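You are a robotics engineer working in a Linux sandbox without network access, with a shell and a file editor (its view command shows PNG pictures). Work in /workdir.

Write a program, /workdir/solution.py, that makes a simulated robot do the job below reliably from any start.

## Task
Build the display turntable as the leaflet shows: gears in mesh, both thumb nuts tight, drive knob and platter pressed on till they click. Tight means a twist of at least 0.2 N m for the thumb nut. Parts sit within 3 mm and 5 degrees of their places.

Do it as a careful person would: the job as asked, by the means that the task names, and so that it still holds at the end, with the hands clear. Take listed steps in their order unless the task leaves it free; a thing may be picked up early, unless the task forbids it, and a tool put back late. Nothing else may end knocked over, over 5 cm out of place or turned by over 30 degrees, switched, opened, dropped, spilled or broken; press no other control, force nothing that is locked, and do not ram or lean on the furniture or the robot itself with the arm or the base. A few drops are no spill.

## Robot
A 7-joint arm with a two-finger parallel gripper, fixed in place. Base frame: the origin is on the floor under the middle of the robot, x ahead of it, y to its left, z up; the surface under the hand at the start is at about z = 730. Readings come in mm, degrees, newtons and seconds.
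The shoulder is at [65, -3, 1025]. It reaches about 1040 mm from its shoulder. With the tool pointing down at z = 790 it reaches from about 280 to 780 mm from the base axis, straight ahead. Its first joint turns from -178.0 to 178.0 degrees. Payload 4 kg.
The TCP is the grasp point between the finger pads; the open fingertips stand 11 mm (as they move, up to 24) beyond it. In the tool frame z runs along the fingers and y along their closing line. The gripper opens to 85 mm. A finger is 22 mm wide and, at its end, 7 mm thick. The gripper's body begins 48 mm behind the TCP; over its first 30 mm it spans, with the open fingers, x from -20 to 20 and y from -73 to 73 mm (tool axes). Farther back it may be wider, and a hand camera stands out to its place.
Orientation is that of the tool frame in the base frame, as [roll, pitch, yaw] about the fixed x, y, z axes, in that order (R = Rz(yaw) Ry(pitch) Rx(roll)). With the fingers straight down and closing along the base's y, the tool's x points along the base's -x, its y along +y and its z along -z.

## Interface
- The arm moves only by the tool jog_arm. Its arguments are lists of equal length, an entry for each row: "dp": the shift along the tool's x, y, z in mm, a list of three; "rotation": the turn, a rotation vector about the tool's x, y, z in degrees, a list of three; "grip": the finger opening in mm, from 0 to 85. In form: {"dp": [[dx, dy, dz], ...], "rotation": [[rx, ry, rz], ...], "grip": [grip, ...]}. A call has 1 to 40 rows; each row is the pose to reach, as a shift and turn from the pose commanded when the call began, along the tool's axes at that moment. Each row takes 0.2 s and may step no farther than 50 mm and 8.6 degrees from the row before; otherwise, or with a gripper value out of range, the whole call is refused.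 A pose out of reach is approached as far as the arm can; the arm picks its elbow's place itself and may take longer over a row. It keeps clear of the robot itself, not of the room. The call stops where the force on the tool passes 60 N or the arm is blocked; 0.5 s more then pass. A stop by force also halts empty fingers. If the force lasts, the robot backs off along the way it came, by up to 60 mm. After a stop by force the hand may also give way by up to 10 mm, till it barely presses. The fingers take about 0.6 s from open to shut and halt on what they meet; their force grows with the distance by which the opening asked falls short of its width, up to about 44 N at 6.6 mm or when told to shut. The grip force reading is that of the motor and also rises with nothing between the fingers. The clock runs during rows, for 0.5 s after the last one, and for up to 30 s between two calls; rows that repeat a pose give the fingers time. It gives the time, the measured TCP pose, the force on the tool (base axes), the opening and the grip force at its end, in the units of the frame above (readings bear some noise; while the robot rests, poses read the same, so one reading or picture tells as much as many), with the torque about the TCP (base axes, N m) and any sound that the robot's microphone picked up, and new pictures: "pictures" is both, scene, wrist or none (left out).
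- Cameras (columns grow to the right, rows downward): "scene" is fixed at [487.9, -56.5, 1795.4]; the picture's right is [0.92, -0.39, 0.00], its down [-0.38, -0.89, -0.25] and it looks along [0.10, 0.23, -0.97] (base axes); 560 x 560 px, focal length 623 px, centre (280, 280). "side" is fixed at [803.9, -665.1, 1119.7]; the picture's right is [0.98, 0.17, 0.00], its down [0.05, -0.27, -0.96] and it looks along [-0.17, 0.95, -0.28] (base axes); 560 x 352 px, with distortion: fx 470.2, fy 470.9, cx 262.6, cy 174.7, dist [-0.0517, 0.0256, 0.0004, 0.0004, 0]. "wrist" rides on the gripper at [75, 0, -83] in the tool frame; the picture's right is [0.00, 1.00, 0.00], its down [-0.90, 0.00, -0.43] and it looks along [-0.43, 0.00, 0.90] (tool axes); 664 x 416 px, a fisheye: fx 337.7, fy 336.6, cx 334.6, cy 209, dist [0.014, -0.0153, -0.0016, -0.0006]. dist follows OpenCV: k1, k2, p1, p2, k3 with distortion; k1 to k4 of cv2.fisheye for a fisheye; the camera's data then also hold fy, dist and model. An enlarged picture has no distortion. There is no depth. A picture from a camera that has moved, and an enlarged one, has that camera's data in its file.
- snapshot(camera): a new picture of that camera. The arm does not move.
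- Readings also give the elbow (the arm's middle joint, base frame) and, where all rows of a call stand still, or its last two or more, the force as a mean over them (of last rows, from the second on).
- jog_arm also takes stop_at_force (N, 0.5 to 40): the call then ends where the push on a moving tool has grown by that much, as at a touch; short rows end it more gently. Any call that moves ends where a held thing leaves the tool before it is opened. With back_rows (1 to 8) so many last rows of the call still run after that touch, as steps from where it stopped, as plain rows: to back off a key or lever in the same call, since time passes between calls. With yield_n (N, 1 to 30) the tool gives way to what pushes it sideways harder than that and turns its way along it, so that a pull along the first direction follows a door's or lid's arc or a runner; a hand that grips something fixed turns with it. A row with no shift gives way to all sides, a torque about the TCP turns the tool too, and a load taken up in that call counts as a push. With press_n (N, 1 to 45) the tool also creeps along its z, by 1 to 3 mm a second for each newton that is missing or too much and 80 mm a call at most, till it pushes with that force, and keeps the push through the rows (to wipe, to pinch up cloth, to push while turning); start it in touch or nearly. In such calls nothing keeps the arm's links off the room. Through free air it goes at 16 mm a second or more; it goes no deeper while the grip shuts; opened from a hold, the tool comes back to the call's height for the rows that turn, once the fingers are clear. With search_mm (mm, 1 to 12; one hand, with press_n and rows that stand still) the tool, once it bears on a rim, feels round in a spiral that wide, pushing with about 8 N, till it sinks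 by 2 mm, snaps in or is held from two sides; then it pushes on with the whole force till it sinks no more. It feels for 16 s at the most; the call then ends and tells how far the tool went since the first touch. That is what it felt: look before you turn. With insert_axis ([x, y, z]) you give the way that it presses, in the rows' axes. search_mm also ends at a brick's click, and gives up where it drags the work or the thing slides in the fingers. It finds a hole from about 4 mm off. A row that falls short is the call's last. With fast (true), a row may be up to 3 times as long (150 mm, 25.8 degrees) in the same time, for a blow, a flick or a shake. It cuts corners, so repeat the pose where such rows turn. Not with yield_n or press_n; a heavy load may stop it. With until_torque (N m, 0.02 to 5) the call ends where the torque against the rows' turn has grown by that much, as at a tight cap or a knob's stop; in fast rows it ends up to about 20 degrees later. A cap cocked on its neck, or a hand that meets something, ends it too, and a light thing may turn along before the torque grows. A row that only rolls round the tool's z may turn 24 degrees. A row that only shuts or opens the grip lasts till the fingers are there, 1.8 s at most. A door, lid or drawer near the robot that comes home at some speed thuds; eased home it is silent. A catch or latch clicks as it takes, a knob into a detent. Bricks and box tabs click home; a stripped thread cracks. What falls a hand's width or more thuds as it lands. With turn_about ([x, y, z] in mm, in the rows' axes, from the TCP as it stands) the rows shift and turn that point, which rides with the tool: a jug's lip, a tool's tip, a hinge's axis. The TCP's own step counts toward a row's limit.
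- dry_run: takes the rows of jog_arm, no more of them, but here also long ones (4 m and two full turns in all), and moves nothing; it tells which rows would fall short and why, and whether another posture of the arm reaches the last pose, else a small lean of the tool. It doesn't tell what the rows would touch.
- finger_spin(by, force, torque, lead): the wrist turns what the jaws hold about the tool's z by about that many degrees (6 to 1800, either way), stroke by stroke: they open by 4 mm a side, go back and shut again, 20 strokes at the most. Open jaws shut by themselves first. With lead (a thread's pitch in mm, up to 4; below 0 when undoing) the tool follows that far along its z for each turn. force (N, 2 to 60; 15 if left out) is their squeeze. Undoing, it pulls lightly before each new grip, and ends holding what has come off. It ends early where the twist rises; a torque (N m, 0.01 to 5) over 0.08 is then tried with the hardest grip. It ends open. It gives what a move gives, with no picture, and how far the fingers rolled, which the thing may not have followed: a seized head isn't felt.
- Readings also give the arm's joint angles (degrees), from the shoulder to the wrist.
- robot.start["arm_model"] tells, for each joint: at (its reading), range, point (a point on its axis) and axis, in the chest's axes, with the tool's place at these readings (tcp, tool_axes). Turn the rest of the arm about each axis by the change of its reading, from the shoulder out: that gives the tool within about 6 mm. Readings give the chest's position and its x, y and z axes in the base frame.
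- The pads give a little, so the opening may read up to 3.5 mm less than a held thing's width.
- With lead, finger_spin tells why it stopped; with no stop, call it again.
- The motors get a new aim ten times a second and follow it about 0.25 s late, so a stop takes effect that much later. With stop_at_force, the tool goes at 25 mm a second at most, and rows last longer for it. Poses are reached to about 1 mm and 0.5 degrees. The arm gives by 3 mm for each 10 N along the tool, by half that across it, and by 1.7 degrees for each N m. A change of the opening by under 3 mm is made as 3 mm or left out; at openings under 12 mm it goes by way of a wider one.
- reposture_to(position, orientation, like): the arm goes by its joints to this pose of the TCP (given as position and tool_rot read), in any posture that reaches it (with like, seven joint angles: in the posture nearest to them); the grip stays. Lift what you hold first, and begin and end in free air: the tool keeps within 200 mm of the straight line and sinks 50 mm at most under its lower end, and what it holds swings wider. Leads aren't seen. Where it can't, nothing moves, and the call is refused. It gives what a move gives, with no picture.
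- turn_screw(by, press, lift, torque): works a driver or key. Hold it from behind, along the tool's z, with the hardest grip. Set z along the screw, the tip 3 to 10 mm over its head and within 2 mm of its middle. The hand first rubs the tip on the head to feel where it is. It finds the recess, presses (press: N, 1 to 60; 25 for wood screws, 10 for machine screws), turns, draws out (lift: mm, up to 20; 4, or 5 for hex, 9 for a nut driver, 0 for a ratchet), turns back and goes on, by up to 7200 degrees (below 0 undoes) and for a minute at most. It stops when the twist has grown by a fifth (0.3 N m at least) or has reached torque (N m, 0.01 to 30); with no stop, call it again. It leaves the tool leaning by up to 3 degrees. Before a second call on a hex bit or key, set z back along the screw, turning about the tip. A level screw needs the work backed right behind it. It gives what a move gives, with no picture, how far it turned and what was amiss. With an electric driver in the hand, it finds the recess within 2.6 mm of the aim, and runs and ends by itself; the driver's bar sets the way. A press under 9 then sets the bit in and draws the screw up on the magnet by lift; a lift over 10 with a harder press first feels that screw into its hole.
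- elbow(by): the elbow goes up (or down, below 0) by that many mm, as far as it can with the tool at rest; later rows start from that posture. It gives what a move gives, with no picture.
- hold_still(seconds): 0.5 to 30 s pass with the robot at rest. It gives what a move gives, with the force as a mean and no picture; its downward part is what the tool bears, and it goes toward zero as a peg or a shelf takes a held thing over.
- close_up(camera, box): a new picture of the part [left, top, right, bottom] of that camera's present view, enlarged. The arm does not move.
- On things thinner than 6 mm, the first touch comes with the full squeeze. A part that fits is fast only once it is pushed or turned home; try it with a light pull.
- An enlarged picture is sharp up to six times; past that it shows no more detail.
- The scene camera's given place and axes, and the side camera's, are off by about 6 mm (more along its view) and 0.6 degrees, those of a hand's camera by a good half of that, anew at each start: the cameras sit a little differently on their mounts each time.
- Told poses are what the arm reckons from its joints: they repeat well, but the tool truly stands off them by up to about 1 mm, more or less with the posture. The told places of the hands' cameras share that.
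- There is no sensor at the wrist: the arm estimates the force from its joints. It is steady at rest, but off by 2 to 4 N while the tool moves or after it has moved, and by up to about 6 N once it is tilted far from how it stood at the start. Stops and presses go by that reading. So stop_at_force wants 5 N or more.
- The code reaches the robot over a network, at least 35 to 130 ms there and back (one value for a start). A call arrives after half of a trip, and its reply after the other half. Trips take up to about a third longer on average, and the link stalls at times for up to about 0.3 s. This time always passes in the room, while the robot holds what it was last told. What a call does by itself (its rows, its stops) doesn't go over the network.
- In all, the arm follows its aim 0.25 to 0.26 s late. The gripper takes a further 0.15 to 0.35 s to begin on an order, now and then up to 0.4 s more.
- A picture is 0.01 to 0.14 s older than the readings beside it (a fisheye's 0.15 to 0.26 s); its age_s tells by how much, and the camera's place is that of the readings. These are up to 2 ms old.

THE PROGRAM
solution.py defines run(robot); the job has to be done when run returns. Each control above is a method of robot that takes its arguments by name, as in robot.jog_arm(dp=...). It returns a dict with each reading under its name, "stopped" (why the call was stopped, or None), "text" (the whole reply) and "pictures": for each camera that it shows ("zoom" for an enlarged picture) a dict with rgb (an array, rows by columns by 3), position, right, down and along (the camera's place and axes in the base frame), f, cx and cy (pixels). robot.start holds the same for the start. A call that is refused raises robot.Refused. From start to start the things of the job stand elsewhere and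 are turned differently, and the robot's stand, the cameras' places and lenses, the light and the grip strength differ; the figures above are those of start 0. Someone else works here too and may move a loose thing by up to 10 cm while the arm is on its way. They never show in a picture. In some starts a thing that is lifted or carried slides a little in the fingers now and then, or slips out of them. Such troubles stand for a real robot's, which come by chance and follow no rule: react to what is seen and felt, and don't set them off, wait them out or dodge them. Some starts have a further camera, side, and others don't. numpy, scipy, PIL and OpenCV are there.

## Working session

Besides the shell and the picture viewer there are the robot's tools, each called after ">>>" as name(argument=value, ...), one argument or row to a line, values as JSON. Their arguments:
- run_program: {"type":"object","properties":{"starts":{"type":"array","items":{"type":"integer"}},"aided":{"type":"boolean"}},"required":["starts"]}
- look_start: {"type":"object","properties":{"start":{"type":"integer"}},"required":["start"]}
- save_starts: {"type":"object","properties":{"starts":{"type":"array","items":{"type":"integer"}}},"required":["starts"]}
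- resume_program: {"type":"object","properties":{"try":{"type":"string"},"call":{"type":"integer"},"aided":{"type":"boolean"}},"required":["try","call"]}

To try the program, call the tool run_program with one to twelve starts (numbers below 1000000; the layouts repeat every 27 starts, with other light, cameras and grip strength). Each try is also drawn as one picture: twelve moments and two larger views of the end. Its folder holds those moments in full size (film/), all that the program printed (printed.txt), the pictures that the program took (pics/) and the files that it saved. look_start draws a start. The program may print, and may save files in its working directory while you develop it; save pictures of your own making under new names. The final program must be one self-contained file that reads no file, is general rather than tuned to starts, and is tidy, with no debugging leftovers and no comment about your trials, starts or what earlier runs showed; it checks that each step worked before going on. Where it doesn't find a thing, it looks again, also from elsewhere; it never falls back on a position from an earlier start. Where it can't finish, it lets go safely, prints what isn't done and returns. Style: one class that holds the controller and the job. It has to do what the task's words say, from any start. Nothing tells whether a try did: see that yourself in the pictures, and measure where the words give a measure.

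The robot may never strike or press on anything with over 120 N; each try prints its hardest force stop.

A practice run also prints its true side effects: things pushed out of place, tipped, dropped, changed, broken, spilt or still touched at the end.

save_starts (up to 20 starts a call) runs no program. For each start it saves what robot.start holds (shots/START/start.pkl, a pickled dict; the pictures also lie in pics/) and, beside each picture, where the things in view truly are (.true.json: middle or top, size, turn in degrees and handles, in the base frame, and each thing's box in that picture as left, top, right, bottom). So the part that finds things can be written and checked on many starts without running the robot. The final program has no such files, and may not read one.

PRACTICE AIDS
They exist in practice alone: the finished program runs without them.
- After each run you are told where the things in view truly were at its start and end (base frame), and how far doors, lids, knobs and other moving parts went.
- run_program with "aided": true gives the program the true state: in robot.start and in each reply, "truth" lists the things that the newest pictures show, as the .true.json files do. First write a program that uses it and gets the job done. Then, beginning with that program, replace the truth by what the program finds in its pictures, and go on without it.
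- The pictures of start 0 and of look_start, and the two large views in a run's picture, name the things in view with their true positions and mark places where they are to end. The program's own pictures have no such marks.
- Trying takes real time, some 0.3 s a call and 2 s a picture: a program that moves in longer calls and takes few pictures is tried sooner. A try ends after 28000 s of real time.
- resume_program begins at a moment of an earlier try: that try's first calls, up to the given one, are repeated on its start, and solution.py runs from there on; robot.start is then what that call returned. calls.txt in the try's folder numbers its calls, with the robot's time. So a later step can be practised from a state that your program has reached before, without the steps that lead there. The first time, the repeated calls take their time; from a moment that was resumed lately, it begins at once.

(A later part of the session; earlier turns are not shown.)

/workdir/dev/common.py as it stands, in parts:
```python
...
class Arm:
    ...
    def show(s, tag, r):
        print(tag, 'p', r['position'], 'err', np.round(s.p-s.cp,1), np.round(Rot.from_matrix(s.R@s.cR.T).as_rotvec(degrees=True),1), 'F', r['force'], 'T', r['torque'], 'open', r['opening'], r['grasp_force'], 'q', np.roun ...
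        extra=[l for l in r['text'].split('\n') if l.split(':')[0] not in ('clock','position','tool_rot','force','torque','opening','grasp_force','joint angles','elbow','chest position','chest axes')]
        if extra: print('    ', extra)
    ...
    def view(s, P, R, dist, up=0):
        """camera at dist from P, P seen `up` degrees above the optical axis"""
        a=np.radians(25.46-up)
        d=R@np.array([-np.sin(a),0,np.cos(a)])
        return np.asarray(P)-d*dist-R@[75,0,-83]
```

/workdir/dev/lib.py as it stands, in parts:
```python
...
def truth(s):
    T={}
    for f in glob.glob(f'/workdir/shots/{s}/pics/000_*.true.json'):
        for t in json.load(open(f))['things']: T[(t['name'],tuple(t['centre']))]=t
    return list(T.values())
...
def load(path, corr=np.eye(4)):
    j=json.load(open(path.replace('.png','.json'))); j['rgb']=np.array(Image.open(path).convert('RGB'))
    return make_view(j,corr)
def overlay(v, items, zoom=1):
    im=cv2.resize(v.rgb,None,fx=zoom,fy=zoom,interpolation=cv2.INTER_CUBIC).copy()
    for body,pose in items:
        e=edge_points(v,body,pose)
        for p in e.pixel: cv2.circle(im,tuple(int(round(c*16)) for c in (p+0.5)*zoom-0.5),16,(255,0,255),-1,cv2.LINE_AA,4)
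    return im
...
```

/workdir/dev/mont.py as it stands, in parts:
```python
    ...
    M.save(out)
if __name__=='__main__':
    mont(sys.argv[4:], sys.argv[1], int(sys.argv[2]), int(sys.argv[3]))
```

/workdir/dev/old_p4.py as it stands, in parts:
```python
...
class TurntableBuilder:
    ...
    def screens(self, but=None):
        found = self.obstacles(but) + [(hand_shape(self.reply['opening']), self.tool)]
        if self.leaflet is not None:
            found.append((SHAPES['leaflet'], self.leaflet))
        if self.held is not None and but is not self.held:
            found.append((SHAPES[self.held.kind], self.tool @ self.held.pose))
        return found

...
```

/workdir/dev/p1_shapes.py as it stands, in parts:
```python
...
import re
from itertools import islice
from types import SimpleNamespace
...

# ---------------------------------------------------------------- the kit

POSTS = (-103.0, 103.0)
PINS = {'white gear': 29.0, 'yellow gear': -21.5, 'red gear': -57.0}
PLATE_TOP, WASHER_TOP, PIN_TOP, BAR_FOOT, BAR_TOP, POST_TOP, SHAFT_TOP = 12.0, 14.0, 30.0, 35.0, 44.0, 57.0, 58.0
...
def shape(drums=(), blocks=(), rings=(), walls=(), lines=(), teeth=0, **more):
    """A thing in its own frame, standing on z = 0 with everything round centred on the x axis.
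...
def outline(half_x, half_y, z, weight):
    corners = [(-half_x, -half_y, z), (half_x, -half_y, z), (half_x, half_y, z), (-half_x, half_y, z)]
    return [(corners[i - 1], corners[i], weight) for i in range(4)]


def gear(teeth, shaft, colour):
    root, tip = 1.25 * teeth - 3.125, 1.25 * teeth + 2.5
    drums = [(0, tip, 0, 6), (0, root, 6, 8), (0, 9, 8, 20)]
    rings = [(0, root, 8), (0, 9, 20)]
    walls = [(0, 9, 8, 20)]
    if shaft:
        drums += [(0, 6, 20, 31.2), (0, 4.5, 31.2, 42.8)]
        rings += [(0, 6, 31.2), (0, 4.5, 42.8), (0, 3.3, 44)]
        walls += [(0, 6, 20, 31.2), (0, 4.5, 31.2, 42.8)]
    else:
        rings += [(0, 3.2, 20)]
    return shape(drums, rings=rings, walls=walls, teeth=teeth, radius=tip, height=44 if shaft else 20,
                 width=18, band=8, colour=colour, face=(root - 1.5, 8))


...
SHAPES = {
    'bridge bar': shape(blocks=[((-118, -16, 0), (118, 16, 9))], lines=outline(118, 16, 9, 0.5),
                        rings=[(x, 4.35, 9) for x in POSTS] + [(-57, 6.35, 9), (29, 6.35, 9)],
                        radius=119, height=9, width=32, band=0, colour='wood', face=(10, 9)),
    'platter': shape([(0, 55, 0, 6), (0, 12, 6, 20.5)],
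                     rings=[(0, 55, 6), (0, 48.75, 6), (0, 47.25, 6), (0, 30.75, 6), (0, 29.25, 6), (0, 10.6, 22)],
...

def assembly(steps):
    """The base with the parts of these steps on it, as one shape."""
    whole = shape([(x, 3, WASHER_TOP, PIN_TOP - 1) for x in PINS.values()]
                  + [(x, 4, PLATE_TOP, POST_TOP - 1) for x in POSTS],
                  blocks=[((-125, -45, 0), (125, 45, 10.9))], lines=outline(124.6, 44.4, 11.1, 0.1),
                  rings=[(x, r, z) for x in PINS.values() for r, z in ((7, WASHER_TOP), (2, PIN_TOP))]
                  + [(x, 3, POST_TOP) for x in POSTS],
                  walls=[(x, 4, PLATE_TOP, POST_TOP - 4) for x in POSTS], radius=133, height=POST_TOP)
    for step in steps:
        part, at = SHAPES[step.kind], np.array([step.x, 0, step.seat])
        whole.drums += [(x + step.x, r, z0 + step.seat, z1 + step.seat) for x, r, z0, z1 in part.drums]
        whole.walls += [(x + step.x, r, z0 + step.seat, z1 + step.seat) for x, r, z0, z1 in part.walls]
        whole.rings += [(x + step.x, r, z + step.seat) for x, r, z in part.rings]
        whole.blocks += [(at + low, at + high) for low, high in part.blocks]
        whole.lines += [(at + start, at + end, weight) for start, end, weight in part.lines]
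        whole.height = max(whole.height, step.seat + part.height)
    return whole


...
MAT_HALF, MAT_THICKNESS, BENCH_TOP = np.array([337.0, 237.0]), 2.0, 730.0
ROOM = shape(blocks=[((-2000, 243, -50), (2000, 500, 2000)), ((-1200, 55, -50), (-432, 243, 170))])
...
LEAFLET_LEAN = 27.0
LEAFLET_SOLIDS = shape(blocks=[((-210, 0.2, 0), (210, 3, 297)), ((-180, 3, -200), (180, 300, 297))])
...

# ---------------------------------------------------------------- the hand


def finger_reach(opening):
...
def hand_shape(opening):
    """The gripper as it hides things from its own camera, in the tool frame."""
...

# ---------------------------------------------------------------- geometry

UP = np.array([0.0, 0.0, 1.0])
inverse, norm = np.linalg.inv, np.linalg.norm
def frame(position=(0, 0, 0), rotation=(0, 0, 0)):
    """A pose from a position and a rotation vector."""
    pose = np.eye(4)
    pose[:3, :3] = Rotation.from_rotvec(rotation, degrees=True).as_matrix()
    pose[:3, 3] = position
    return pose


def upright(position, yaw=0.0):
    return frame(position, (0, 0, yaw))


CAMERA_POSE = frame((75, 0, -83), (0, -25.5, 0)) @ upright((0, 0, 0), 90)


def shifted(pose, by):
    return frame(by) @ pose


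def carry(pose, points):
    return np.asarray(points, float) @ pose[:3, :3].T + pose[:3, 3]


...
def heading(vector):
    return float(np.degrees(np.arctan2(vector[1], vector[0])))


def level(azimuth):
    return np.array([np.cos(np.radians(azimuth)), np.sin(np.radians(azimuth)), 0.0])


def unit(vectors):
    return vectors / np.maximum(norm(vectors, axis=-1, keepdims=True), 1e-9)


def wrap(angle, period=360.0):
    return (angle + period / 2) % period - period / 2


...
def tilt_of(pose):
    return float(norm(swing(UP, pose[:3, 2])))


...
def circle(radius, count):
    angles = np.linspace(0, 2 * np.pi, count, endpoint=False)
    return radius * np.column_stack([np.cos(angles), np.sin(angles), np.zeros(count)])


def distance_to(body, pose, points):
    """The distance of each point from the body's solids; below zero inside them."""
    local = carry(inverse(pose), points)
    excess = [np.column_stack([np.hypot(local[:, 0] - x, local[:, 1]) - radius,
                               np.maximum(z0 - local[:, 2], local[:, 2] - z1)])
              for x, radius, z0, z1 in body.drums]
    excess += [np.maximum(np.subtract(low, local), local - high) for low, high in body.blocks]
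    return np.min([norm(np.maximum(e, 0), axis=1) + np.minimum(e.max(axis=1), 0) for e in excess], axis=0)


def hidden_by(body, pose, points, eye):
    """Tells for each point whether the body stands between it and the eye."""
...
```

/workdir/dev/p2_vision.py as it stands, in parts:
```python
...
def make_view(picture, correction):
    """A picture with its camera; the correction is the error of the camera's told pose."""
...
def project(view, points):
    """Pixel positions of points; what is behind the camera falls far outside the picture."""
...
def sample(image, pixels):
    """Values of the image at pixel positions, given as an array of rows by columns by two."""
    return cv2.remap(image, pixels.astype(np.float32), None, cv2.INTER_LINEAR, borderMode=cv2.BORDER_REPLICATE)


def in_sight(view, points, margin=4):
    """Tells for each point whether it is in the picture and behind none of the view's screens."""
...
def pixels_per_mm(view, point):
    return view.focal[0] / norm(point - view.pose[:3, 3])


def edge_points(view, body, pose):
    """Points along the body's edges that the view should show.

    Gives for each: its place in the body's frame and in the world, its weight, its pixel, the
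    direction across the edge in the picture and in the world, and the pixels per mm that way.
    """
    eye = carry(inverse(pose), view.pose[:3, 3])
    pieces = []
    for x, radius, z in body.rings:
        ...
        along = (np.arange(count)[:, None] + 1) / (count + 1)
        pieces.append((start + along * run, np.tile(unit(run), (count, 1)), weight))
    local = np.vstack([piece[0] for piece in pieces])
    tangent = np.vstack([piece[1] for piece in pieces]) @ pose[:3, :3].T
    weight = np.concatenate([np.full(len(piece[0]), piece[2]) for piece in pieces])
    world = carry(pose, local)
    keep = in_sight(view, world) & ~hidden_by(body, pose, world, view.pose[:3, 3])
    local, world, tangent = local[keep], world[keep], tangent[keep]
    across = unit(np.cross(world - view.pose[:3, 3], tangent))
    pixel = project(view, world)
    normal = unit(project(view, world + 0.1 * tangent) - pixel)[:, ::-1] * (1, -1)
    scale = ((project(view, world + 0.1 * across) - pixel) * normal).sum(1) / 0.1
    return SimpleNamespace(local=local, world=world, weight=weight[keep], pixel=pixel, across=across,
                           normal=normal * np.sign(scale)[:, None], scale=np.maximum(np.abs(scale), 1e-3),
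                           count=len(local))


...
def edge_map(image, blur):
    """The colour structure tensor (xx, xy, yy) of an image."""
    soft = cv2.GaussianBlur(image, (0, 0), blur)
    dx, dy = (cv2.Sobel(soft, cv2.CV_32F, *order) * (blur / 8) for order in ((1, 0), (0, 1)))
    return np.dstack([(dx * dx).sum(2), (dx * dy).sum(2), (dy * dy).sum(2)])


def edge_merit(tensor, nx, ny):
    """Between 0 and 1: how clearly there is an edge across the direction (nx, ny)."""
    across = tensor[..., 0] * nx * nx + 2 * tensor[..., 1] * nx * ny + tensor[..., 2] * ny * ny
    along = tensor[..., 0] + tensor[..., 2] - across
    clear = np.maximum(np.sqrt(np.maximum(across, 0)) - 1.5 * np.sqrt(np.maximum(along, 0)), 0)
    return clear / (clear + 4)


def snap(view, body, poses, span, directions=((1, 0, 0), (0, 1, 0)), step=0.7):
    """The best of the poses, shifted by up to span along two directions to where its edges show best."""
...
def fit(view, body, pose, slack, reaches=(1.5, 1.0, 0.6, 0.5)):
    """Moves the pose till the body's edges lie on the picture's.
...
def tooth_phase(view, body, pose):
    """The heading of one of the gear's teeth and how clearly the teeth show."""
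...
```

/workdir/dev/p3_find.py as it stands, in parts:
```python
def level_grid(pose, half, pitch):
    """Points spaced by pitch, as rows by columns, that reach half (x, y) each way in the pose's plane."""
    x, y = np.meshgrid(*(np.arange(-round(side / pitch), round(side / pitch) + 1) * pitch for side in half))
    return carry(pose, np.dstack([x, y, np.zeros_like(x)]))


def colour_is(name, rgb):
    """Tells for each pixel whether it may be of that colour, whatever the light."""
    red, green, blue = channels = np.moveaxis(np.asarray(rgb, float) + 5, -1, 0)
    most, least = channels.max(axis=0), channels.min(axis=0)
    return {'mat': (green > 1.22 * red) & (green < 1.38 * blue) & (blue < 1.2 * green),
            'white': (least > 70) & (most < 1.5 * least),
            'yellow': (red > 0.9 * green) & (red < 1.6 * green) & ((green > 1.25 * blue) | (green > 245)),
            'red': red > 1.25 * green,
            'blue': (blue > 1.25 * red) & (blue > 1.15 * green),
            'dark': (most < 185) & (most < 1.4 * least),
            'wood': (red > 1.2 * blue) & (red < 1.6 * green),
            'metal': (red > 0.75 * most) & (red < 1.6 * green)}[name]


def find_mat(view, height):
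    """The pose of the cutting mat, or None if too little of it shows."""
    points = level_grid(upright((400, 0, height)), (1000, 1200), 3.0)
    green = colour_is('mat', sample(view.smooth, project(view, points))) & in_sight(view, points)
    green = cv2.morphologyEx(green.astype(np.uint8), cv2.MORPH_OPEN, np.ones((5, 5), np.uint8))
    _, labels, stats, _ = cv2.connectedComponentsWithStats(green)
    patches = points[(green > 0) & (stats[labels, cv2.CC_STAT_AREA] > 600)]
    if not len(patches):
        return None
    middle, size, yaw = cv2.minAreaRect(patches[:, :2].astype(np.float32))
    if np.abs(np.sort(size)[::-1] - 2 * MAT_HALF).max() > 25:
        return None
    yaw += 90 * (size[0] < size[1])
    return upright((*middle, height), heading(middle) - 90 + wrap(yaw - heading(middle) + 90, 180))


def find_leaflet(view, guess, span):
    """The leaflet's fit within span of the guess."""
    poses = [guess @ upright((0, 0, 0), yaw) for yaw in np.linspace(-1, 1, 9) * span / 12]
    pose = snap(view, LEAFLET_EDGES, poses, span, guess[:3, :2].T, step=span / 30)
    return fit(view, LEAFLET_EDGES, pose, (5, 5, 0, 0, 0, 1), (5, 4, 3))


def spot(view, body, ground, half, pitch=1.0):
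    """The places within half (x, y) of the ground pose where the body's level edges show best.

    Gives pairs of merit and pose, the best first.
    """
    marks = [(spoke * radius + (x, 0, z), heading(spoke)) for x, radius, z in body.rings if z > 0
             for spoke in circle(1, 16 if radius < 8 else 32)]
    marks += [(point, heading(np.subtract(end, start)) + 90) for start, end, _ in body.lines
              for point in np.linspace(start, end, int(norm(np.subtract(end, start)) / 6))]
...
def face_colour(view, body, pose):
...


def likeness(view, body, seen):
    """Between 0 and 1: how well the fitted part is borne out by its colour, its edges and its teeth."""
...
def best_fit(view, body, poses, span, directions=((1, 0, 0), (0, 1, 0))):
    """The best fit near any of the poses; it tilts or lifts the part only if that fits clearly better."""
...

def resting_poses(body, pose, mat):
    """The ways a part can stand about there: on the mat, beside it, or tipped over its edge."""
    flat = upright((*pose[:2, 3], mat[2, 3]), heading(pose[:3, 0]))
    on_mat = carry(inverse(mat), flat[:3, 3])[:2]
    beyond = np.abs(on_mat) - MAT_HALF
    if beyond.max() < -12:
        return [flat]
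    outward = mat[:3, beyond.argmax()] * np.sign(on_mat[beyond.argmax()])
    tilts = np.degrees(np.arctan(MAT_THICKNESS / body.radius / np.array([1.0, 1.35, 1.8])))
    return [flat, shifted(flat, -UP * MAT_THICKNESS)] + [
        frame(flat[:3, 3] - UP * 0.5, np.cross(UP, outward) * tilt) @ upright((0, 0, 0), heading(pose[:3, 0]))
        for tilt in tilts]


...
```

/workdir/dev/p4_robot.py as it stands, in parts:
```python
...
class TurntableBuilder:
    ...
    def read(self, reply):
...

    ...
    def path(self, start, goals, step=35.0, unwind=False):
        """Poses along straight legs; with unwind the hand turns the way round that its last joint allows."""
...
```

View /workdir/pics/m.png

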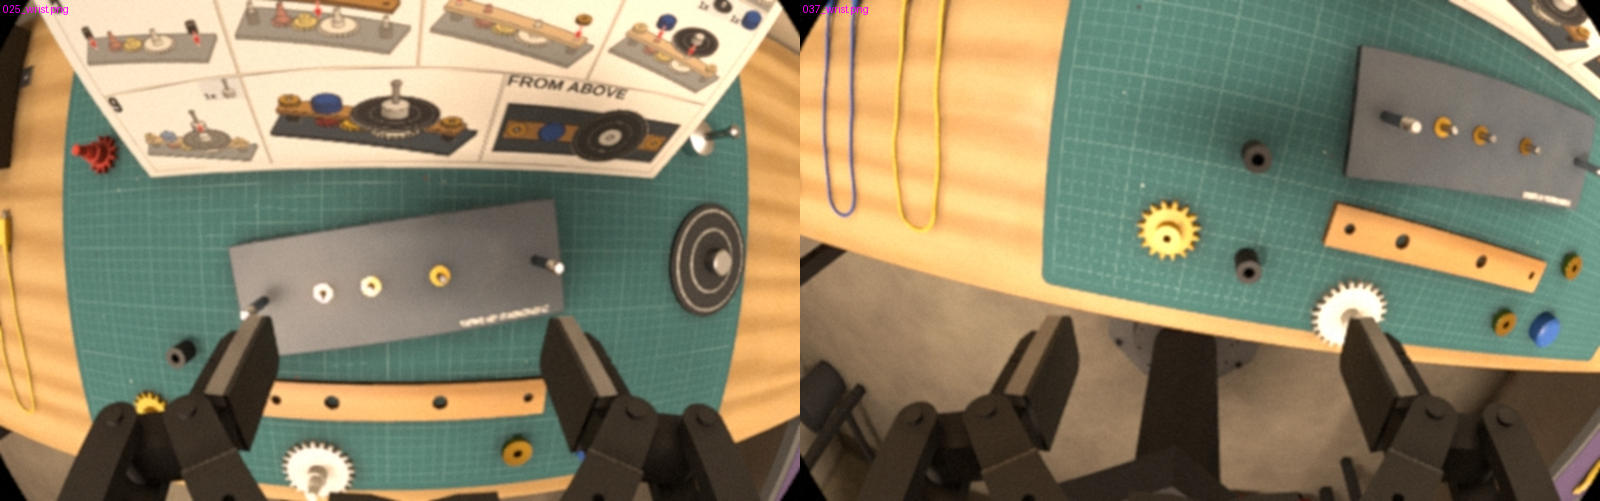

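```bash
cd /workdir; cat > dev/t3.py <<'EOF'
import sys; sys.path.insert(0,'dev')
from lib import *
v=load('runs/012_start3/pics/028_wrist.png',frame((-1.95,-0.39,-2.01),(0.19,-0.34,-0.16)))
mat=upright((637,427,731.85),-45)
body=SHAPES['white gear']
t=[t for t in truth(3) if t['name']=='white gear'][0]; P=upright((*t['centre'][:2],732))
c=spot(v,body,upright((500,300,731.85),-45),(220,220))
for r,(m,p) in enumerate(c[:14]):
    b=best_fit(v,body,[p],5)
    print(r,round(m,2),np.round(p[:2,3]-P[:2,3]),face_colour(v,body,p).round(),colour_is('white',face_colour(v,body,p)),round(b.support,2),round(likeness(v,body,b),2),np.round(b.pose[:3,3]-P[:3,3],1))
Image.fromarray(overlay(v,[(body,P)],2)).save('pics/t3.png')
EOF
python3 dev/t3.py
```

```text
0 0.32 [126. -21.] [153. 142. 115.] True 0.3 0.17 [ 1.262e+02 -2.070e+01 -1.000e-01]
1 0.3 [-29.  81.] [117. 162. 144.] True 0.31 0.2 [-28.4  80.7  -0.1]
2 0.3 [ 12. 141.] [113. 158. 142.] True 0.38 0.22 [ 12.  136.4   0.3]
3 0.29 [-56. 125.] [118. 160. 137.] True 0.44 0.25 [-55.5 127.7  -0.2]
4 0.26 [ -4. -34.] [219. 183. 143.] False 0.33 0.0 [ -4.7 -32.5  -0.2]
5 0.25 [172. -66.] [109. 125.  98.] True 0.28 0.14 [169.8 -65.6   0.2]
6 0.25 [-46. 124.] [116. 160. 137.] True 0.41 0.22 [-44.6 123.9   1.2]
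7 0.24 [10. -0.] [246. 240. 217.] True 0.43 0.22 [10.3 -1.9 -0.1]
8 0.24 [ 39. -75.] [123. 165. 144.] True 0.25 0.15 [ 41.7 -76.   -1.1]
9 0.24 [137. -97.] [100. 137. 105.] True 0.35 0.18 [138.8 -94.9  -0.2]
10 0.24 [148. -84.] [192. 156. 100.] False 0.36 0.2 [ 1.482e+02 -8.830e+01 -1.000e-01]
11 0.24 [ 46. -82.] [118. 162. 142.] True 0.26 0.15 [ 46.4 -83.8  -0.2]
12 0.24 [223. -91.] [ 88. 122. 100.] True 0.34 0.19 [ 2.232e+02 -9.100e+01 -2.000e-01]
13 0.23 [ 16. -54.] [127. 164. 140.] True 0.34 0.18 [ 14.7 -49.2  -0.2]
```

View /workdir/pics/t3.png

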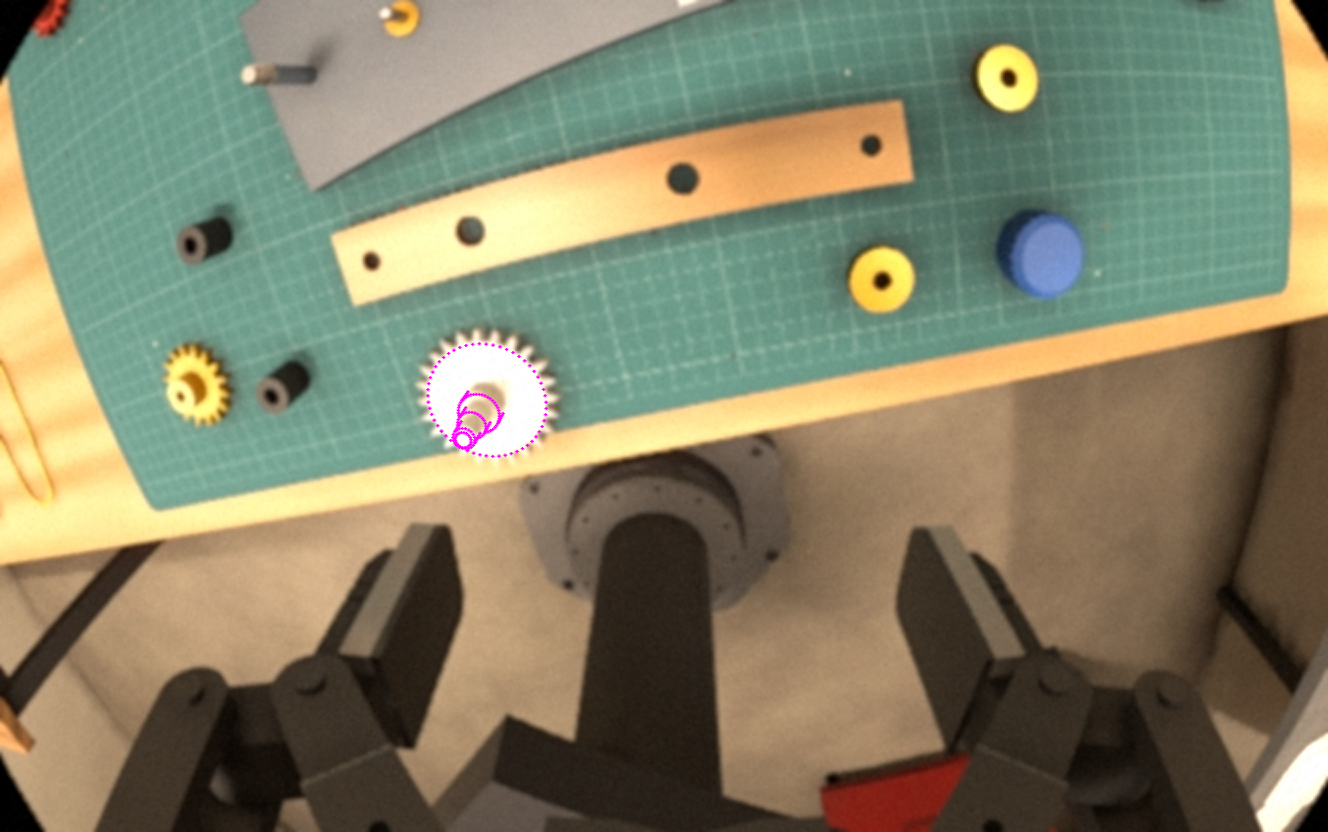

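```bash
cd /workdir; cat > dev/slides.py <<'EOF'
import sys,re,glob,os
import numpy as np
for d in sorted(glob.glob('/workdir/runs/'+sys.argv[1]+'*')):
    f=d+'/log.txt' if os.path.exists(d+'/log.txt') else d+'/printed.txt'
    sup={}
    for l in open(f):
        m=re.match(r'\[(\d+)\] held ([a-z ]+) <.* sup (\S+) n (\d+)> \((\S+) (\S+) (\S+) \| yaw \S+ tip (\S+) (\S+)\) \((\S+) (\S+) (\S+) \| yaw \S+ tip (\S+) (\S+)\)',l)
        if m:
            v=np.array(m.groups()[4:],float); dd=v[:5]-v[5:]; sup.setdefault(m.group(2),[]).append(float(m.group(3)))
            if np.abs(dd[:3]).max()>1.5 or np.abs(dd[3:]).max()>2: print(d.split('/')[-1],m.group(1),m.group(2),m.group(3),np.round(dd,1))
    print(d.split('/')[-1],{k:min(v) for k,v in sup.items()})
EOF
python3 dev/slides.py 01[12]; cat dev/t1.py
```

```text
011_start2 {'white gear': 0.79, 'yellow gear': 0.94, 'red gear': 0.84, 'spacer': 0.91}
012_start0 {'white gear': 0.84, 'yellow gear': 0.81, 'red gear': 0.76, 'spacer': 0.84, 'bridge bar': 0.96, 'thumb nut': 0.87}
012_start1 {'white gear': 0.79, 'yellow gear': 0.88, 'red gear': 0.76, 'spacer': 0.88, 'bridge bar': 0.97, 'thumb nut': 0.94}
012_start3 {}
012_start4 160 bridge bar 0.99 [-0.5 -0.5  4.4 -0.1 -0.1]
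012_start4 {'white gear': 0.82, 'yellow gear': 0.91, 'red gear': 0.78, 'spacer': 0.85, 'bridge bar': 0.97, 'thumb nut': 0.92}
import pickle,sys,time
exec(open('p1_shapes.py').read()+open('p2_vision.py').read())
S=pickle.load(open('../runs/005_start0/shots_base.pkl','rb'))
corr=frame((1.4,2.65,-11.8),(-.1,-.02,.1))
for k,s in enumerate(S[:30]):
    v=make_view(s['cam'],corr); tp=np.eye(4);tp[:3,:3]=s['R'];tp[:3,3]=s['p']; v.screens=[(hand_shape(85),tp)]
    t=time.time();T=snap(v,SHAPES['base'],[upright((644,275,732.3),149.8)],8)
    r=fit(v,SHAPES['base'],T,(3,3,0,0,0,1))
    print(k,np.round(r.pose[:3,3],2),round(heading(r.pose[:3,0]),2),round(r.support,2),r.count,round(time.time()-t,2))
S=pickle.load(open('../runs/006_start0/shots_parts.pkl','rb'))
pos={'yellow gear':(363,398),'white gear':(487,425),'red gear':(456,512),'model mount':(721,92),'platter':(887,126)}
for s in S:
    if s['tag'] not in pos: continue
    v=make_view(s['cam'],corr); tp=np.eye(4);tp[:3,:3]=s['R'];tp[:3,3]=s['p']; v.screens=[(hand_shape(85),tp)]
    b=SHAPES[s['tag']];T=snap(v,b,[upright((*np.add(pos[s['tag']],(3,-4)),732.3))],8)
    r=fit(v,b,T,(3,3,3,3,3,0))
    print(s['tag'],np.round(r.pose[:3,3],2),round(tilt_of(r.pose),2),round(r.support,2),r.count, np.round(tooth_phase(v,s['tag'],r.pose),2) if s['tag'] in TEETH else '')
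```

```bash
cd /workdir; python3 -c "
import pickle,numpy as np; d=pickle.load(open('shots/2/start.pkl','rb'))['arm_model']; print(d)"; cp -r dev dev_bak1; python3 - <<'EOF'
# ---------------- shapes
p='/workdir/dev/p1_shapes.py'; s=open(p).read()
old=s[s.index("def gear("):s.index("def assembly(")]
new='''def part(radius, height, width, band, colour, face, topples=(), **edges):
    """A loose part.

    width, band: the fingers hold it across this width, between these two heights.
    face: the radius and height of a ring inside it that pictures show in its colour.
    topples: the tilts at which it comes to rest when it has fallen over.
    """
    body = shape(radius=radius, height=height, width=width, band=band, colour=colour, topples=topples, **edges)
    body.core = circle(face[0], 24) + UP * face[1]
    body.hull = np.vstack([circle(r, 16) + UP * z for _, r, *ends in body.drums for z in ends]
                          + [np.linspace((low[0], y, low[2]), (high[0], y, low[2]), 15)
                             for low, high in body.blocks for y in (low[1], high[1])])
    return body


def gear(teeth, shaft, colour, topples):
    root, tip = 1.25 * teeth - 3.125, 1.25 * teeth + 2.5
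    drums = [(0, tip, 0, 6), (0, root, 6, 8), (0, 9, 8, 20)]
    rings = [(0, root, 0), (0, 3.2, 0), (0, root, 8), (0, 9, 20)]
    walls = [(0, 9, 8, 20)]
    if shaft:
        drums += [(0, 6, 20, 31.2), (0, 4.5, 31.2, 42.8)]
        rings += [(0, 6, 31.2), (0, 4.5, 42.8), (0, 3.3, 44)]
        walls += [(0, 6, 20, 31.2), (0, 4.5, 31.2, 42.8)]
    else:
        rings += [(0, 3.2, 20)]
    return part(tip, 44 if shaft else 20, 18, (8, 20), colour, (root - 1.5, 6), topples,
                drums=drums, rings=rings, walls=walls, teeth=teeth)


SHAPES = {
    'bridge bar': part(119, 9, 32, (0, 9), 'wood', (10, 7), blocks=[((-118, -16, 0), (118, 16, 9))],
                       lines=outline(118, 16, 9, 0.5),
                       rings=[(x, 4.35, 9) for x in POSTS] + [(-57, 6.35, 9), (29, 6.35, 9)]),
    'platter': part(55, 22, 24, (6.5, 20), 'dark', (39, 4), drums=[(0, 55, 0, 6), (0, 12, 6, 20.5)],
                    rings=[(0, r, 6) for r in (55, 48.75, 47.25, 30.75, 29.25)] + [(0, 10.6, 22)]),
    'white gear': gear(24, True, 'white', (127,)),
    'yellow gear': gear(16, False, 'yellow', (134,)),
    'red gear': gear(12, True, 'red', (109,)),
    'drive knob': part(18, 20, 36, (1.5, 17), 'blue', (13, 16), (90, 180), drums=[(0, 18, 0, 17), (0, 15, 17, 20)],
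                       rings=[(0, 15, 20), (0, 18, 17), (0, 18, 0)], walls=[(0, 18, 0, 17)]),
    'model mount': part(16, 66, 32, (2.5, 19), 'metal', (11, 19), (90, 103),
                        drums=[(0, 16, 0, 19), (0, 4, 19, 58), (0, 6, 58, 63)],
                        rings=[(0, 16, 19), (0, 16, 0), (0, 6, 63), (0, 3, 66)],
                        walls=[(0, 16, 0, 19), (0, 4, 26, 56)]),
    'thumb nut': part(13, 13, 26, (1, 13), 'metal', (9, 10), (90, 180), drums=[(0, 11, 0, 4), (0, 13, 4, 13)],
                      rings=[(0, 13, 13), (0, 4.35, 13), (0, 13.1, 4), (0, 11, 0), (0, 4.35, 0)],
                      walls=[(0, 13, 4, 13)]),
    'spacer': part(9, 23, 18, (2, 23), 'dark', (6.7, 19), (90,), drums=[(0, 9, 0, 23)],
                   rings=[(0, r, z) for r in (9, 4.35) for z in (0, 23)], walls=[(0, 9, 0, 23)]),
}


'''
s=s.replace(old,new)
s=s.replace("        part, at = SHAPES[step.kind], np.array([step.x, 0, step.seat])","        body, at = SHAPES[step.kind], np.array([step.x, 0, step.seat])")
for a in ('drums','walls','rings','blocks','lines','height'): s=s.replace(f"part.{a}",f"body.{a}")
# geometry goes first
geo=s[s.index("# ---------------------------------------------------------------- geometry"):]
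s=s.replace(geo,'')
s=s.replace("# ---------------------------------------------------------------- the kit",geo.rstrip()+"\n\n\n# ---------------------------------------------------------------- the kit")
cam="CAMERA_POSE = frame((75, 0, -83), (0, -25.5, 0)) @ upright((0, 0, 0), 90)\n"
s=s.replace(cam+"\n\n","")
s=s.replace("# ---------------------------------------------------------------- the hand\n","# ---------------------------------------------------------------- the hand\n\n"+cam)
s=s.replace('''def distance_to(body''','''def lowest(body, pose):
    return carry(pose, body.hull)[:, 2].min()


def distance_to(body''')
open(p,'w').write(s)

# ---------------- vision
p='/workdir/dev/p2_vision.py'; s=open(p).read()
old=s[s.index("def edge_points"):s.index("    across = unit(np.cross(world - view.pose")]
new='''def edges_from(body, eye):
    """Points, tangents and weights along the edges that the body shows to an eye, all in its own frame."""
    pieces = []
    for x, radius, z in body.rings:
        spokes = circle(1, int(np.clip(radius * 5, 20, 56)))
        pieces.append((spokes * radius + (x, 0, z), np.cross(UP, spokes), 1.0))
    lines = list(body.lines)
    for x, radius, z0, z1 in body.walls:
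        toward = eye - (x, 0, 0)
        spread = np.degrees(np.arccos(min(1.0, radius / max(norm(toward[:2]), 1e-6))))
        if spread > 45:
            for side in (-1, 1):
                foot = level(heading(toward) + side * spread) * radius + (x, 0, 0)
                lines.append((foot + UP * z0, foot + UP * z1, 1.0))
    for start, end, weight in lines:
        run = np.subtract(end, start)
        count = int(np.clip(norm(run) / 1.5, 5, 24))
        along = (np.arange(count)[:, None] + 1) / (count + 1)
        pieces.append((start + along * run, np.tile(unit(run), (count, 1)), weight))
    points, tangents = (np.vstack([piece[i] for piece in pieces]) for i in (0, 1))
    weights = np.concatenate([np.full(len(piece[0]), piece[2]) for piece in pieces])
    shown = ~hidden_by(body, np.eye(4), points, eye)
    return points[shown], tangents[shown], weights[shown]


def edge_points(view, body, pose):
    """Points along the body's edges that the view should show.

    Gives for each: its place in the body's frame and in the world, its weight, its pixel, the
    direction across the edge in the picture and in the world, and the pixels per mm that way.
    """
    local, tangent, weight = edges_from(body, carry(inverse(pose), view.pose[:3, 3]))
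    world = carry(pose, local)
    keep = in_sight(view, world)
    local, world, tangent = local[keep], world[keep], tangent[keep] @ pose[:3, :3].T
'''
s=s.replace(old,new)
open(p,'w').write(s)

p='/workdir/dev/p3_find.py'; s=open(p).read()
old=s[s.index('def colour_is'):s.index('def find_mat')]
new='''def colour_is(name, rgb):
    """Tells for each pixel whether it may be of that colour, whatever the light."""
    red, green, blue = channels = np.moveaxis(np.asarray(rgb, float) + 5, -1, 0)
    most, least = channels.max(axis=0), channels.min(axis=0)
    greenish = green > 1.15 * red
    return {'mat': (green > 1.22 * red) & (green < 1.38 * blue) & (blue < 1.2 * green),
            'white': (least > 70) & (most < 1.38 * least) & ~greenish,
            'yellow': (red < 1.6 * green) & ((green > 1.3 * blue) | (green > 245)) & ~greenish,
            'red': red > 1.35 * green,
            'blue': (blue > 1.25 * red) & (blue > 1.15 * green),
            'dark': (most < 185) & (most < 1.45 * least) & ~greenish,
            'wood': (red > 1.2 * blue) & (red < 1.6 * green),
            'metal': (red > 0.75 * most) & (red < 1.7 * green)}[name]


'''
s=s.replace(old,new)
old=s[s.index('def spot'):s.index('def resting_poses')]
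new='''def attitudes_of(body, fallen):
    """The ways the body stands, or lies when it has fallen over, with its middle over the origin."""
    if not fallen:
        return [upright((0, 0, 0), yaw) for yaw in (np.arange(0, 360, 2.5) if body.lines else (0,))]
    poses = [upright((0, 0, 0), yaw) @ frame(rotation=(0, tilt, 0))
             for tilt in body.topples for yaw in (range(0, 360, 10) if tilt < 180 else (0,))]
    return [shifted(pose, -pose[:3, 2] * (1, 1, 0) * body.height / 2 - UP * lowest(body, pose)) for pose in poses]


def spot(view, body, ground, half, fallen=False):
    """The poses on the ground, within half (x, y) of its origin, where the body's edges and colour show best.

    Gives pairs of merit and pose, the best first.
    """
    pitch = 2.5 if body.lines else 1.0
    rim = int(max(body.radius, body.height) / pitch) + 2
    points = level_grid(ground, np.add(half, rim * pitch), pitch)
    blur = 0.5 * pitch * pixels_per_mm(view, ground[:3, 3])
    image = cv2.GaussianBlur(view.rgb.astype(np.float32), (0, 0), max(blur, 0.5))
    places = points[rim:-rim, rim:-rim]
    rows, columns = places.shape[:2]

    @cache
    def layer(z):
        """The picture laid on the plane at that height: its edges in eight directions, then the body's colour."""
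        flat = sample(image, project(view, points + UP * z))
        tensor = edge_map(flat, 1.0)
        return ([edge_merit(tensor, *level(22.5 * k)[:2].astype(np.float32)) for k in range(8)]
                + [colour_is(body.colour, flat).astype(np.float32)])

    def mean_over(marks, maps):
        cells = np.rint(marks / (pitch, pitch, 2 if fallen else 1)).astype(int) + (rim, rim, 0)
        return sum(layer(2 * z if fallen else z)[k][y:y + rows, x:x + columns]
                   for (x, y, z), k in zip(cells, maps)) / len(marks)

    attitudes, merits = attitudes_of(body, fallen), []
    for attitude in attitudes:
        marks, tangents, _ = edges_from(body, carry(inverse(attitude), UP * 1e4))
        tangents = tangents @ attitude[:3, :3].T
        across = np.rint(np.angle(tangents @ (1j, -1, 0), deg=True) / 22.5).astype(int) % 8
        merits.append(mean_over(carry(attitude, marks), across)
                      + 0.3 * mean_over(carry(attitude, body.core), [8] * len(body.core)) - 0.3)
    best, which = np.max(merits, axis=0), np.argmax(merits, axis=0)
    peaks = (best == cv2.dilate(best, np.ones((15, 15), np.uint8))) & (best > 0.05)
    return [(best[peaks][i], upright(places[peaks][i], heading(ground[:3, 0])) @ attitudes[which[peaks][i]])
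            for i in np.argsort(-best[peaks])]


def colour_share(view, body, pose):
    """The share of the body's core that the view shows in its colour."""
    points = carry(pose, body.core)
    return (colour_is(body.colour, sample(view.smooth, project(view, points)[None])[0]) & in_sight(view, points)).mean()


def likeness(view, body, seen):
    """Between 0 and 1: how well the fitted part is borne out by its colour, its edges and its teeth."""
    if colour_share(view, body, seen.pose) < 0.4:
        return 0.0
    if body.teeth and tilt_of(seen.pose) < 45:
        return min(1.0, 0.5 * seen.support + tooth_phase(view, body, seen.pose)[1])
    return seen.support ** 2 if body.lines else seen.support


def best_fit(view, body, poses, span, directions=((1, 0, 0), (0, 1, 0))):
    """The best fit near any of the poses; it tilts or lifts a standing part only if that fits clearly better."""
    turn = 1 if body.lines else 0
    yaws = np.linspace(-1, 1, 5) * span / 8 if body.lines else (0,)
    free, fits = ((3, 3, 3, 4, 4, turn), (3, 2, 1.5, 1, 0.6, 0.5)), []
    for pose in poses:
        pose = snap(view, body, [pose @ upright((0, 0, 0), yaw) for yaw in yaws], span, directions, max(0.5, span / 24))
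        fits.append(fit(view, body, pose, *(((3, 3, 0.4, 0, 0, turn),) if abs(pose[2, 2]) > 0.9 else free)))
    best = max(fits, key=lambda seen: seen.support)
    freer = fit(view, body, best.pose, *free)
    return freer if freer.support > best.support + 0.04 else best


'''
s=s.replace(old,new)
s=s.replace('''    """The ways a part can stand about there: on the mat, beside it, or tipped over its edge."""
''','''    """The ways a part can rest about there: as it is, on the mat, beside it, or tipped over its edge."""
    if tilt_of(pose) > 25 or pose[2, 3] > mat[2, 3] + 6:
        return [pose]
''')
open(p,'w').write(s)
p='/workdir/dev/p1_shapes.py'; s=open(p).read()
s=s.replace("from itertools import islice","from functools import cache\nfrom itertools import islice")
s=s.replace("walls=[(x, 4, PLATE_TOP, POST_TOP - 4) for x in POSTS], radius=133, height=POST_TOP)","walls=[(x, 4, PLATE_TOP, POST_TOP - 4) for x in POSTS], radius=133, height=POST_TOP,\n                  colour='plate', core=np.array([(x, y, 10) for x in (-115, -40, 40, 115) for y in (-38, 38)]))")
open(p,'w').write(s)
p='/workdir/dev/p3_find.py'; s=open(p).read()
s=s.replace("""            'wood': (red""","""            'plate': (most < 1.5 * least) & (green < 1.22 * red),
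            'wood': (red""")
open(p,'w').write(s)
EOF
cat > dev/t2.py <<'EOF'
import sys; sys.path.insert(0,'dev')
from lib import *
import lib
def views(s):
    if s==3:
        for n,pl in ((28,(500,300)),(37,(385,483)),(41,(704,167)),(45,(480,660)),(49,(875,290))):
            v=load(f'runs/012_start3/pics/{n:03d}_wrist.png',frame((-1.95,-0.39,-2.01),(0.19,-0.34,-0.16)))
            d=dict(mat=upright((637,427,731.85),-45),place=pl)
            v.screens=[(assembly([]),upright((595.34,404.73,731.85),-36.45)),(LEAFLET_SOLIDS,upright((659.45,459.29,731.85),-44.63)@frame(rotation=(-LEAFLET_LEAN,0,0))),(ROOM,d['mat']),(hand_shape(85),v.told@inverse(CAMERA_POSE))]
            yield f'survey_{n}.pkl',d,v
        return
    for f in sorted(glob.glob(f'runs/010_start{s}/survey_*.pkl')):
        d=pickle.load(open(f,'rb'))
        v=make_view(d['pic']['wrist'],d['corr'])
        v.screens=[(assembly([]),d['base']),(LEAFLET_SOLIDS,d['leaflet']@frame(rotation=(-LEAFLET_LEAN,0,0))),(ROOM,d['mat']),(hand_shape(d['opening']),d['tool'])]
        yield f,d,v
if __name__=='__main__':
  R={k:([],[]) for k in SHAPES}
  for s in map(int,sys.argv[1:]):
    T=truth(s); ims=[]
    for f,d,v in views(s):
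        ground=upright((*d['place'][:2],d['mat'][2,3]),heading(d['mat'][:3,0])); items=[]
        t0=time.time(); line=[]
        for kind,body in SHAPES.items():
            c=spot(v,body,ground,(220,220))
            other=[np.array(t['centre'][:2]) for t in T if t['name'] in list(SHAPES)[:list(SHAPES).index(kind)]]
            c=[(m,p) for m,p in c if min(distance_to(*o,carry(p,[UP*5]))[0] for o in v.screens[:3])>body.width/4 and colour_share(v,body,p)>0.4 and all(norm(p[:2,3]-o)>20 for o in other)][:4]
            tr=[np.array(t['centre'][:2]) for t in T if t['name']==kind]
            inview=[p for p in tr if np.abs(carry(inverse(ground),[*p,732])[:2]).max()<220 and in_sight(v,np.array([[*p,740.]]))[0]]
            hit=[False]*len(inview); out=[]
            for rank,(m,pose) in enumerate(c):
                seen=best_fit(v,body,resting_poses(body,pose,d['mat']),5)
                dist=min(norm(p-seen.pose[:2,3]) for p in tr)
                for i,p in enumerate(inview):
                    if norm(p-seen.pose[:2,3])<6: hit[i]=True
                L=likeness(v,body,seen)
                R[kind][dist<6].append((round(float(m),2),round(L,2),rank))
            if not all(hit): print('MISS',s,f,kind)
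        print(round(time.time()-t0,1),end=' ')
  print()
  for k,(F,T) in R.items(): print(k,'TRUE',sorted(T)[:7],'\n    FALSE m',sorted(F)[::-1][:6],'L',sorted(F,key=lambda x:-x[1])[:4], len(F))
EOF
python3 dev/t2.py 2 3 4 11 18
```

```text
{'at': [-25.19, 36.85, -53.72, 82.61, 29.94, 75.57, 149.58], 'range': [[-175.0, 175.0], [-126.0, 126.0], [-175.0, 175.0], [2.0, 145.0], [-175.0, 175.0], [-117.0, 117.0], [-175.0, 175.0]], 'point': [[60.0, 0.0, -128.4], [57.7, -4.9, 0.0], [169.2, -64.3, 168.4], [281.2, -112.9, 339.8], [453.1, -5.4, 291.0], [541.5, 46.7, 264.6], [541.4, 46.9, 97.1]], 'axis': [[0.0, 0.0, 1.0], [0.4257, 0.9049, 0.0], [-0.5426, 0.2553, -0.8002], [-0.3318, 0.8101, 0.4834], [-0.835, -0.4907, 0.249], [-0.5066, 0.8622, 0.0001], [-0.0001, -0.0002, 1.0]], 'slides': [False, False, False, False, False, False, False], 'tcp': [541.4, 46.9, -44.9], 'tool_axes': [[-1.0, -0.0003, -0.0001], [-0.0003, 1.0, 0.0002], [0.0001, 0.0002, -1.0]]}Traceback (most recent call last):
  File "/workdir/dev/t2.py", line 37, in <module>
    R[kind][dist<6].append((round(float(m),2),round(L,2),rank))
    ~~~~~~~^^^^^^^^
TypeError: tuple indices must be integers or slices, not numpy.bool
```

```bash
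cd /workdir; sed -i 's/R\[kind\]\[dist<6\]/R[kind][int(dist<6)]/' dev/t2.py; python3 dev/t2.py 2 3 4 11 18; cat > dev/t4.py <<'EOF'
import sys; sys.path.insert(0,'dev')
from lib import *
for s in range(20):
    st=start(s); v=make_view(st['pictures']['scene'],np.eye(4)); mat=find_mat(v,732)
    if mat is None: print(s,'no mat'); continue
    lf=find_leaflet(v,mat@frame((0,40,0)),90)
    v.screens=[(LEAFLET_SOLIDS,lf.pose@frame(rotation=(-LEAFLET_LEAN,0,0))),(ROOM,mat)]
    t=[t for t in truth(s) if t['name']=='turntable base']
    if not t: print(s,'no truth'); continue
    t=t[0]; t0=time.time()
    c=spot(v,assembly([]),mat,MAT_HALF)
    print(s,round(lf.support,2),[(round(float(m),2),int(norm(p[:2,3]-t['centre'][:2])),int(wrap(heading(p[:3,0])-t['yaw']))) for m,p in c[:3]],round(time.time()-t0,1))
EOF
python3 dev/t4.py
```

```text
6.7 5.9 6.2 6.3 6.1 5.2 4.9 5.7 5.3 6.0 6.1 5.8 5.5 5.3 5.6 6.1 5.8 5.8 6.3 6.9 6.9 6.4 6.4 6.5 6.3 
bridge bar TRUE [(0.54, 1.0, 0), (0.7, 0.97, 0), (0.82, 1.0, 0), (0.85, 0.6, 0), (0.86, 1.0, 0), (0.86, 1.0, 0), (0.87, 1.0, 0)] 
    FALSE m [(0.55, 0.49, 1), (0.52, 0.51, 1), (0.52, 0.42, 1), (0.52, 0.36, 1), (0.52, 0.28, 1), (0.51, 0.44, 1)] L [(0.47, 0.57, 0), (0.52, 0.51, 1), (0.55, 0.49, 1), (0.51, 0.44, 1)] 92
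platter TRUE [(0.46, 0.69, 0), (0.46, 0.93, 0), (0.47, 0.96, 0), (0.63, 0.73, 0), (0.67, 0.98, 0), (0.74, 0.7, 0), (0.75, 0.58, 0)] 
    FALSE m [(0.29, 0.2, 1), (0.25, 0.32, 1), (0.24, 0.22, 0), (0.22, 0.21, 1), (0.2, 0.26, 2), (0.2, 0.26, 2)] L [(0.07, 0.36, 1), (0.07, 0.33, 2), (0.25, 0.32, 1), (0.06, 0.28, 2)] 52
white gear TRUE [(0.26, 0.54, 1), (0.28, 0.53, 0), (0.37, 1.0, 0), (0.39, 0.75, 0), (0.41, 0.23, 0), (0.41, 0.92, 0), (0.54, 1.0, 0)] 
    FALSE m [(0.43, 0.3, 0), (0.29, 0.27, 0), (0.27, 0.17, 0), (0.26, 0.27, 0), (0.26, 0.22, 1), (0.25, 0.2, 1)] L [(0.43, 0.3, 0), (0.14, 0.3, 1), (0.24, 0.28, 1), (0.23, 0.27, 2)] 84
yellow gear TRUE [(0.56, 1.0, 0), (0.66, 0.7, 0), (0.66, 0.97, 0), (0.69, 0.69, 0), (0.71, 1.0, 0), (0.74, 1.0, 0), (0.74, 1.0, 0)] 
    FALSE m [(0.48, 0.2, 0), (0.46, 0.21, 0), (0.46, 0.21, 0), (0.44, 0.22, 0), (0.44, 0.16, 1), (0.43, 0.18, 0)] L [(0.31, 0.37, 3), (0.35, 0.36, 0), (0.27, 0.36, 3), (0.26, 0.32, 3)] 93
red gear TRUE [(0.44, 0.82, 0), (0.44, 0.89, 0), (0.44, 0.93, 0), (0.46, 0.81, 0), (0.46, 0.9, 0), (0.47, 0.95, 0), (0.49, 0.97, 0)] 
    FALSE m [(0.45, 0.15, 0), (0.37, 0.13, 1), (0.36, 0.25, 0), (0.29, 0.27, 1), (0.29, 0.24, 1), (0.29, 0.17, 0)] L [(0.29, 0.27, 1), (0.19, 0.25, 3), (0.36, 0.25, 0), (0.29, 0.24, 1)] 27
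drive knob TRUE [(0.22, 0.94, 1), (0.28, 0.93, 0), (0.62, 0.85, 0), (0.63, 0.82, 0), (0.64, 0.88, 0), (0.68, 0.96, 0), (0.69, 0.9, 0)] 
    FALSE m [(0.25, 0.4, 0), (0.24, 0.36, 1), (0.23, 0.4, 0)] L [(0.23, 0.4, 0), (0.25, 0.4, 0), (0.24, 0.36, 1)] 3
model mount TRUE [(0.38, 0.83, 0), (0.46, 0.83, 1), (0.59, 0.89, 0), (0.61, 0.77, 0), (0.61, 0.87, 0), (0.8, 0.9, 0)] 
    FALSE m [(0.48, 0.42, 0), (0.46, 0.44, 0), (0.44, 0.49, 0), (0.43, 0.32, 0), (0.42, 0.34, 1), (0.4, 0.34, 1)] L [(0.27, 0.57, 0), (0.37, 0.51, 1), (0.44, 0.49, 0), (0.3, 0.49, 0)] 94
thumb nut TRUE [(0.49, 0.97, 1), (0.65, 0.73, 1), (0.66, 0.92, 1), (0.7, 0.92, 0), (0.73, 0.93, 0), (0.74, 0.96, 0), (0.76, 0.9, 0)] 
    FALSE m [(0.47, 0.38, 0), (0.45, 0.41, 0), (0.45, 0.34, 2), (0.45, 0.25, 0), (0.44, 0.41, 0), (0.43, 0.49, 1)] L [(0.3, 0.59, 1), (0.36, 0.55, 0), (0.37, 0.55, 0), (0.4, 0.54, 0)] 83
spacer TRUE [(0.56, 0.99, 1), (0.57, 0.83, 1), (0.58, 0.93, 0), (0.59, 0.98, 0), (0.61, 0.99, 0), (0.62, 0.83, 0), (0.62, 0.92, 0)] 
    FALSE m [(0.3, 0.43, 0), (0.3, 0.4, 0), (0.29, 0.51, 1), (0.29, 0.38, 1), (0.29, 0.37, 1), (0.29, 0.33, 0)] L [(0.25, 0.54, 1), (0.26, 0.54, 1), (0.27, 0.54, 2), (0.23, 0.54, 3)] 80
0 0.81 [(0.49, 9, 0), (0.42, 126, 162), (0.4, 216, -10)] 1.9
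1 0.84 [(0.45, 6, 1), (0.4, 146, -6), (0.37, 249, -19)] 1.8
2 0.85 [(0.45, 7, 0), (0.39, 244, -82), (0.38, 196, 169)] 1.9
3 0.83 [(0.44, 12, -1), (0.4, 225, -94), (0.38, 177, 168)] 1.9
4 0.5 [(0.6, 5, 0), (0.37, 208, -22), (0.37, 153, 170)] 1.8
5 0.85 [(0.44, 14, 0), (0.39, 192, 177), (0.38, 187, 157)] 1.8
6 0.8 [(0.45, 12, 1), (0.42, 145, 168), (0.42, 109, 173)] 1.9
7 0.83 [(0.53, 6, 0), (0.4, 146, 178), (0.39, 155, 173)] 1.9
8 0.83 [(0.62, 15, 0), (0.43, 259, 175), (0.43, 246, 8)] 1.9
9 0.64 [(0.62, 17, -1), (0.4, 239, 179), (0.38, 74, -3)] 1.9
10 0.62 [(0.58, 7, 0), (0.41, 250, -2), (0.38, 184, 175)] 1.9
11 0.82 [(0.42, 239, -113), (0.39, 210, -148), (0.39, 135, -143)] 1.8
12 0.88 [(0.45, 7, 0), (0.4, 173, -12), (0.39, 283, 0)] 1.9
13 0.94 [(0.48, 9, 0), (0.41, 208, 177), (0.38, 235, -19)] 1.9
14 0.72 [(0.64, 8, 0), (0.4, 283, 12), (0.4, 278, -167)] 1.9
15 0.89 [(0.48, 5, 0), (0.41, 201, 177), (0.41, 147, -177)] 1.9
16 0.76 [(0.44, 7, -1), (0.41, 143, 168), (0.39, 214, -81)] 1.8
17 0.64 [(0.42, 4, 0), (0.4, 148, 170), (0.39, 123, 175)] 1.8
18 0.92 [(0.5, 3, 0), (0.42, 217, 172), (0.39, 227, -67)] 1.9
19 0.85 [(0.44, 6, 0), (0.39, 229, 90), (0.39, 231, -6)] 1.8
```

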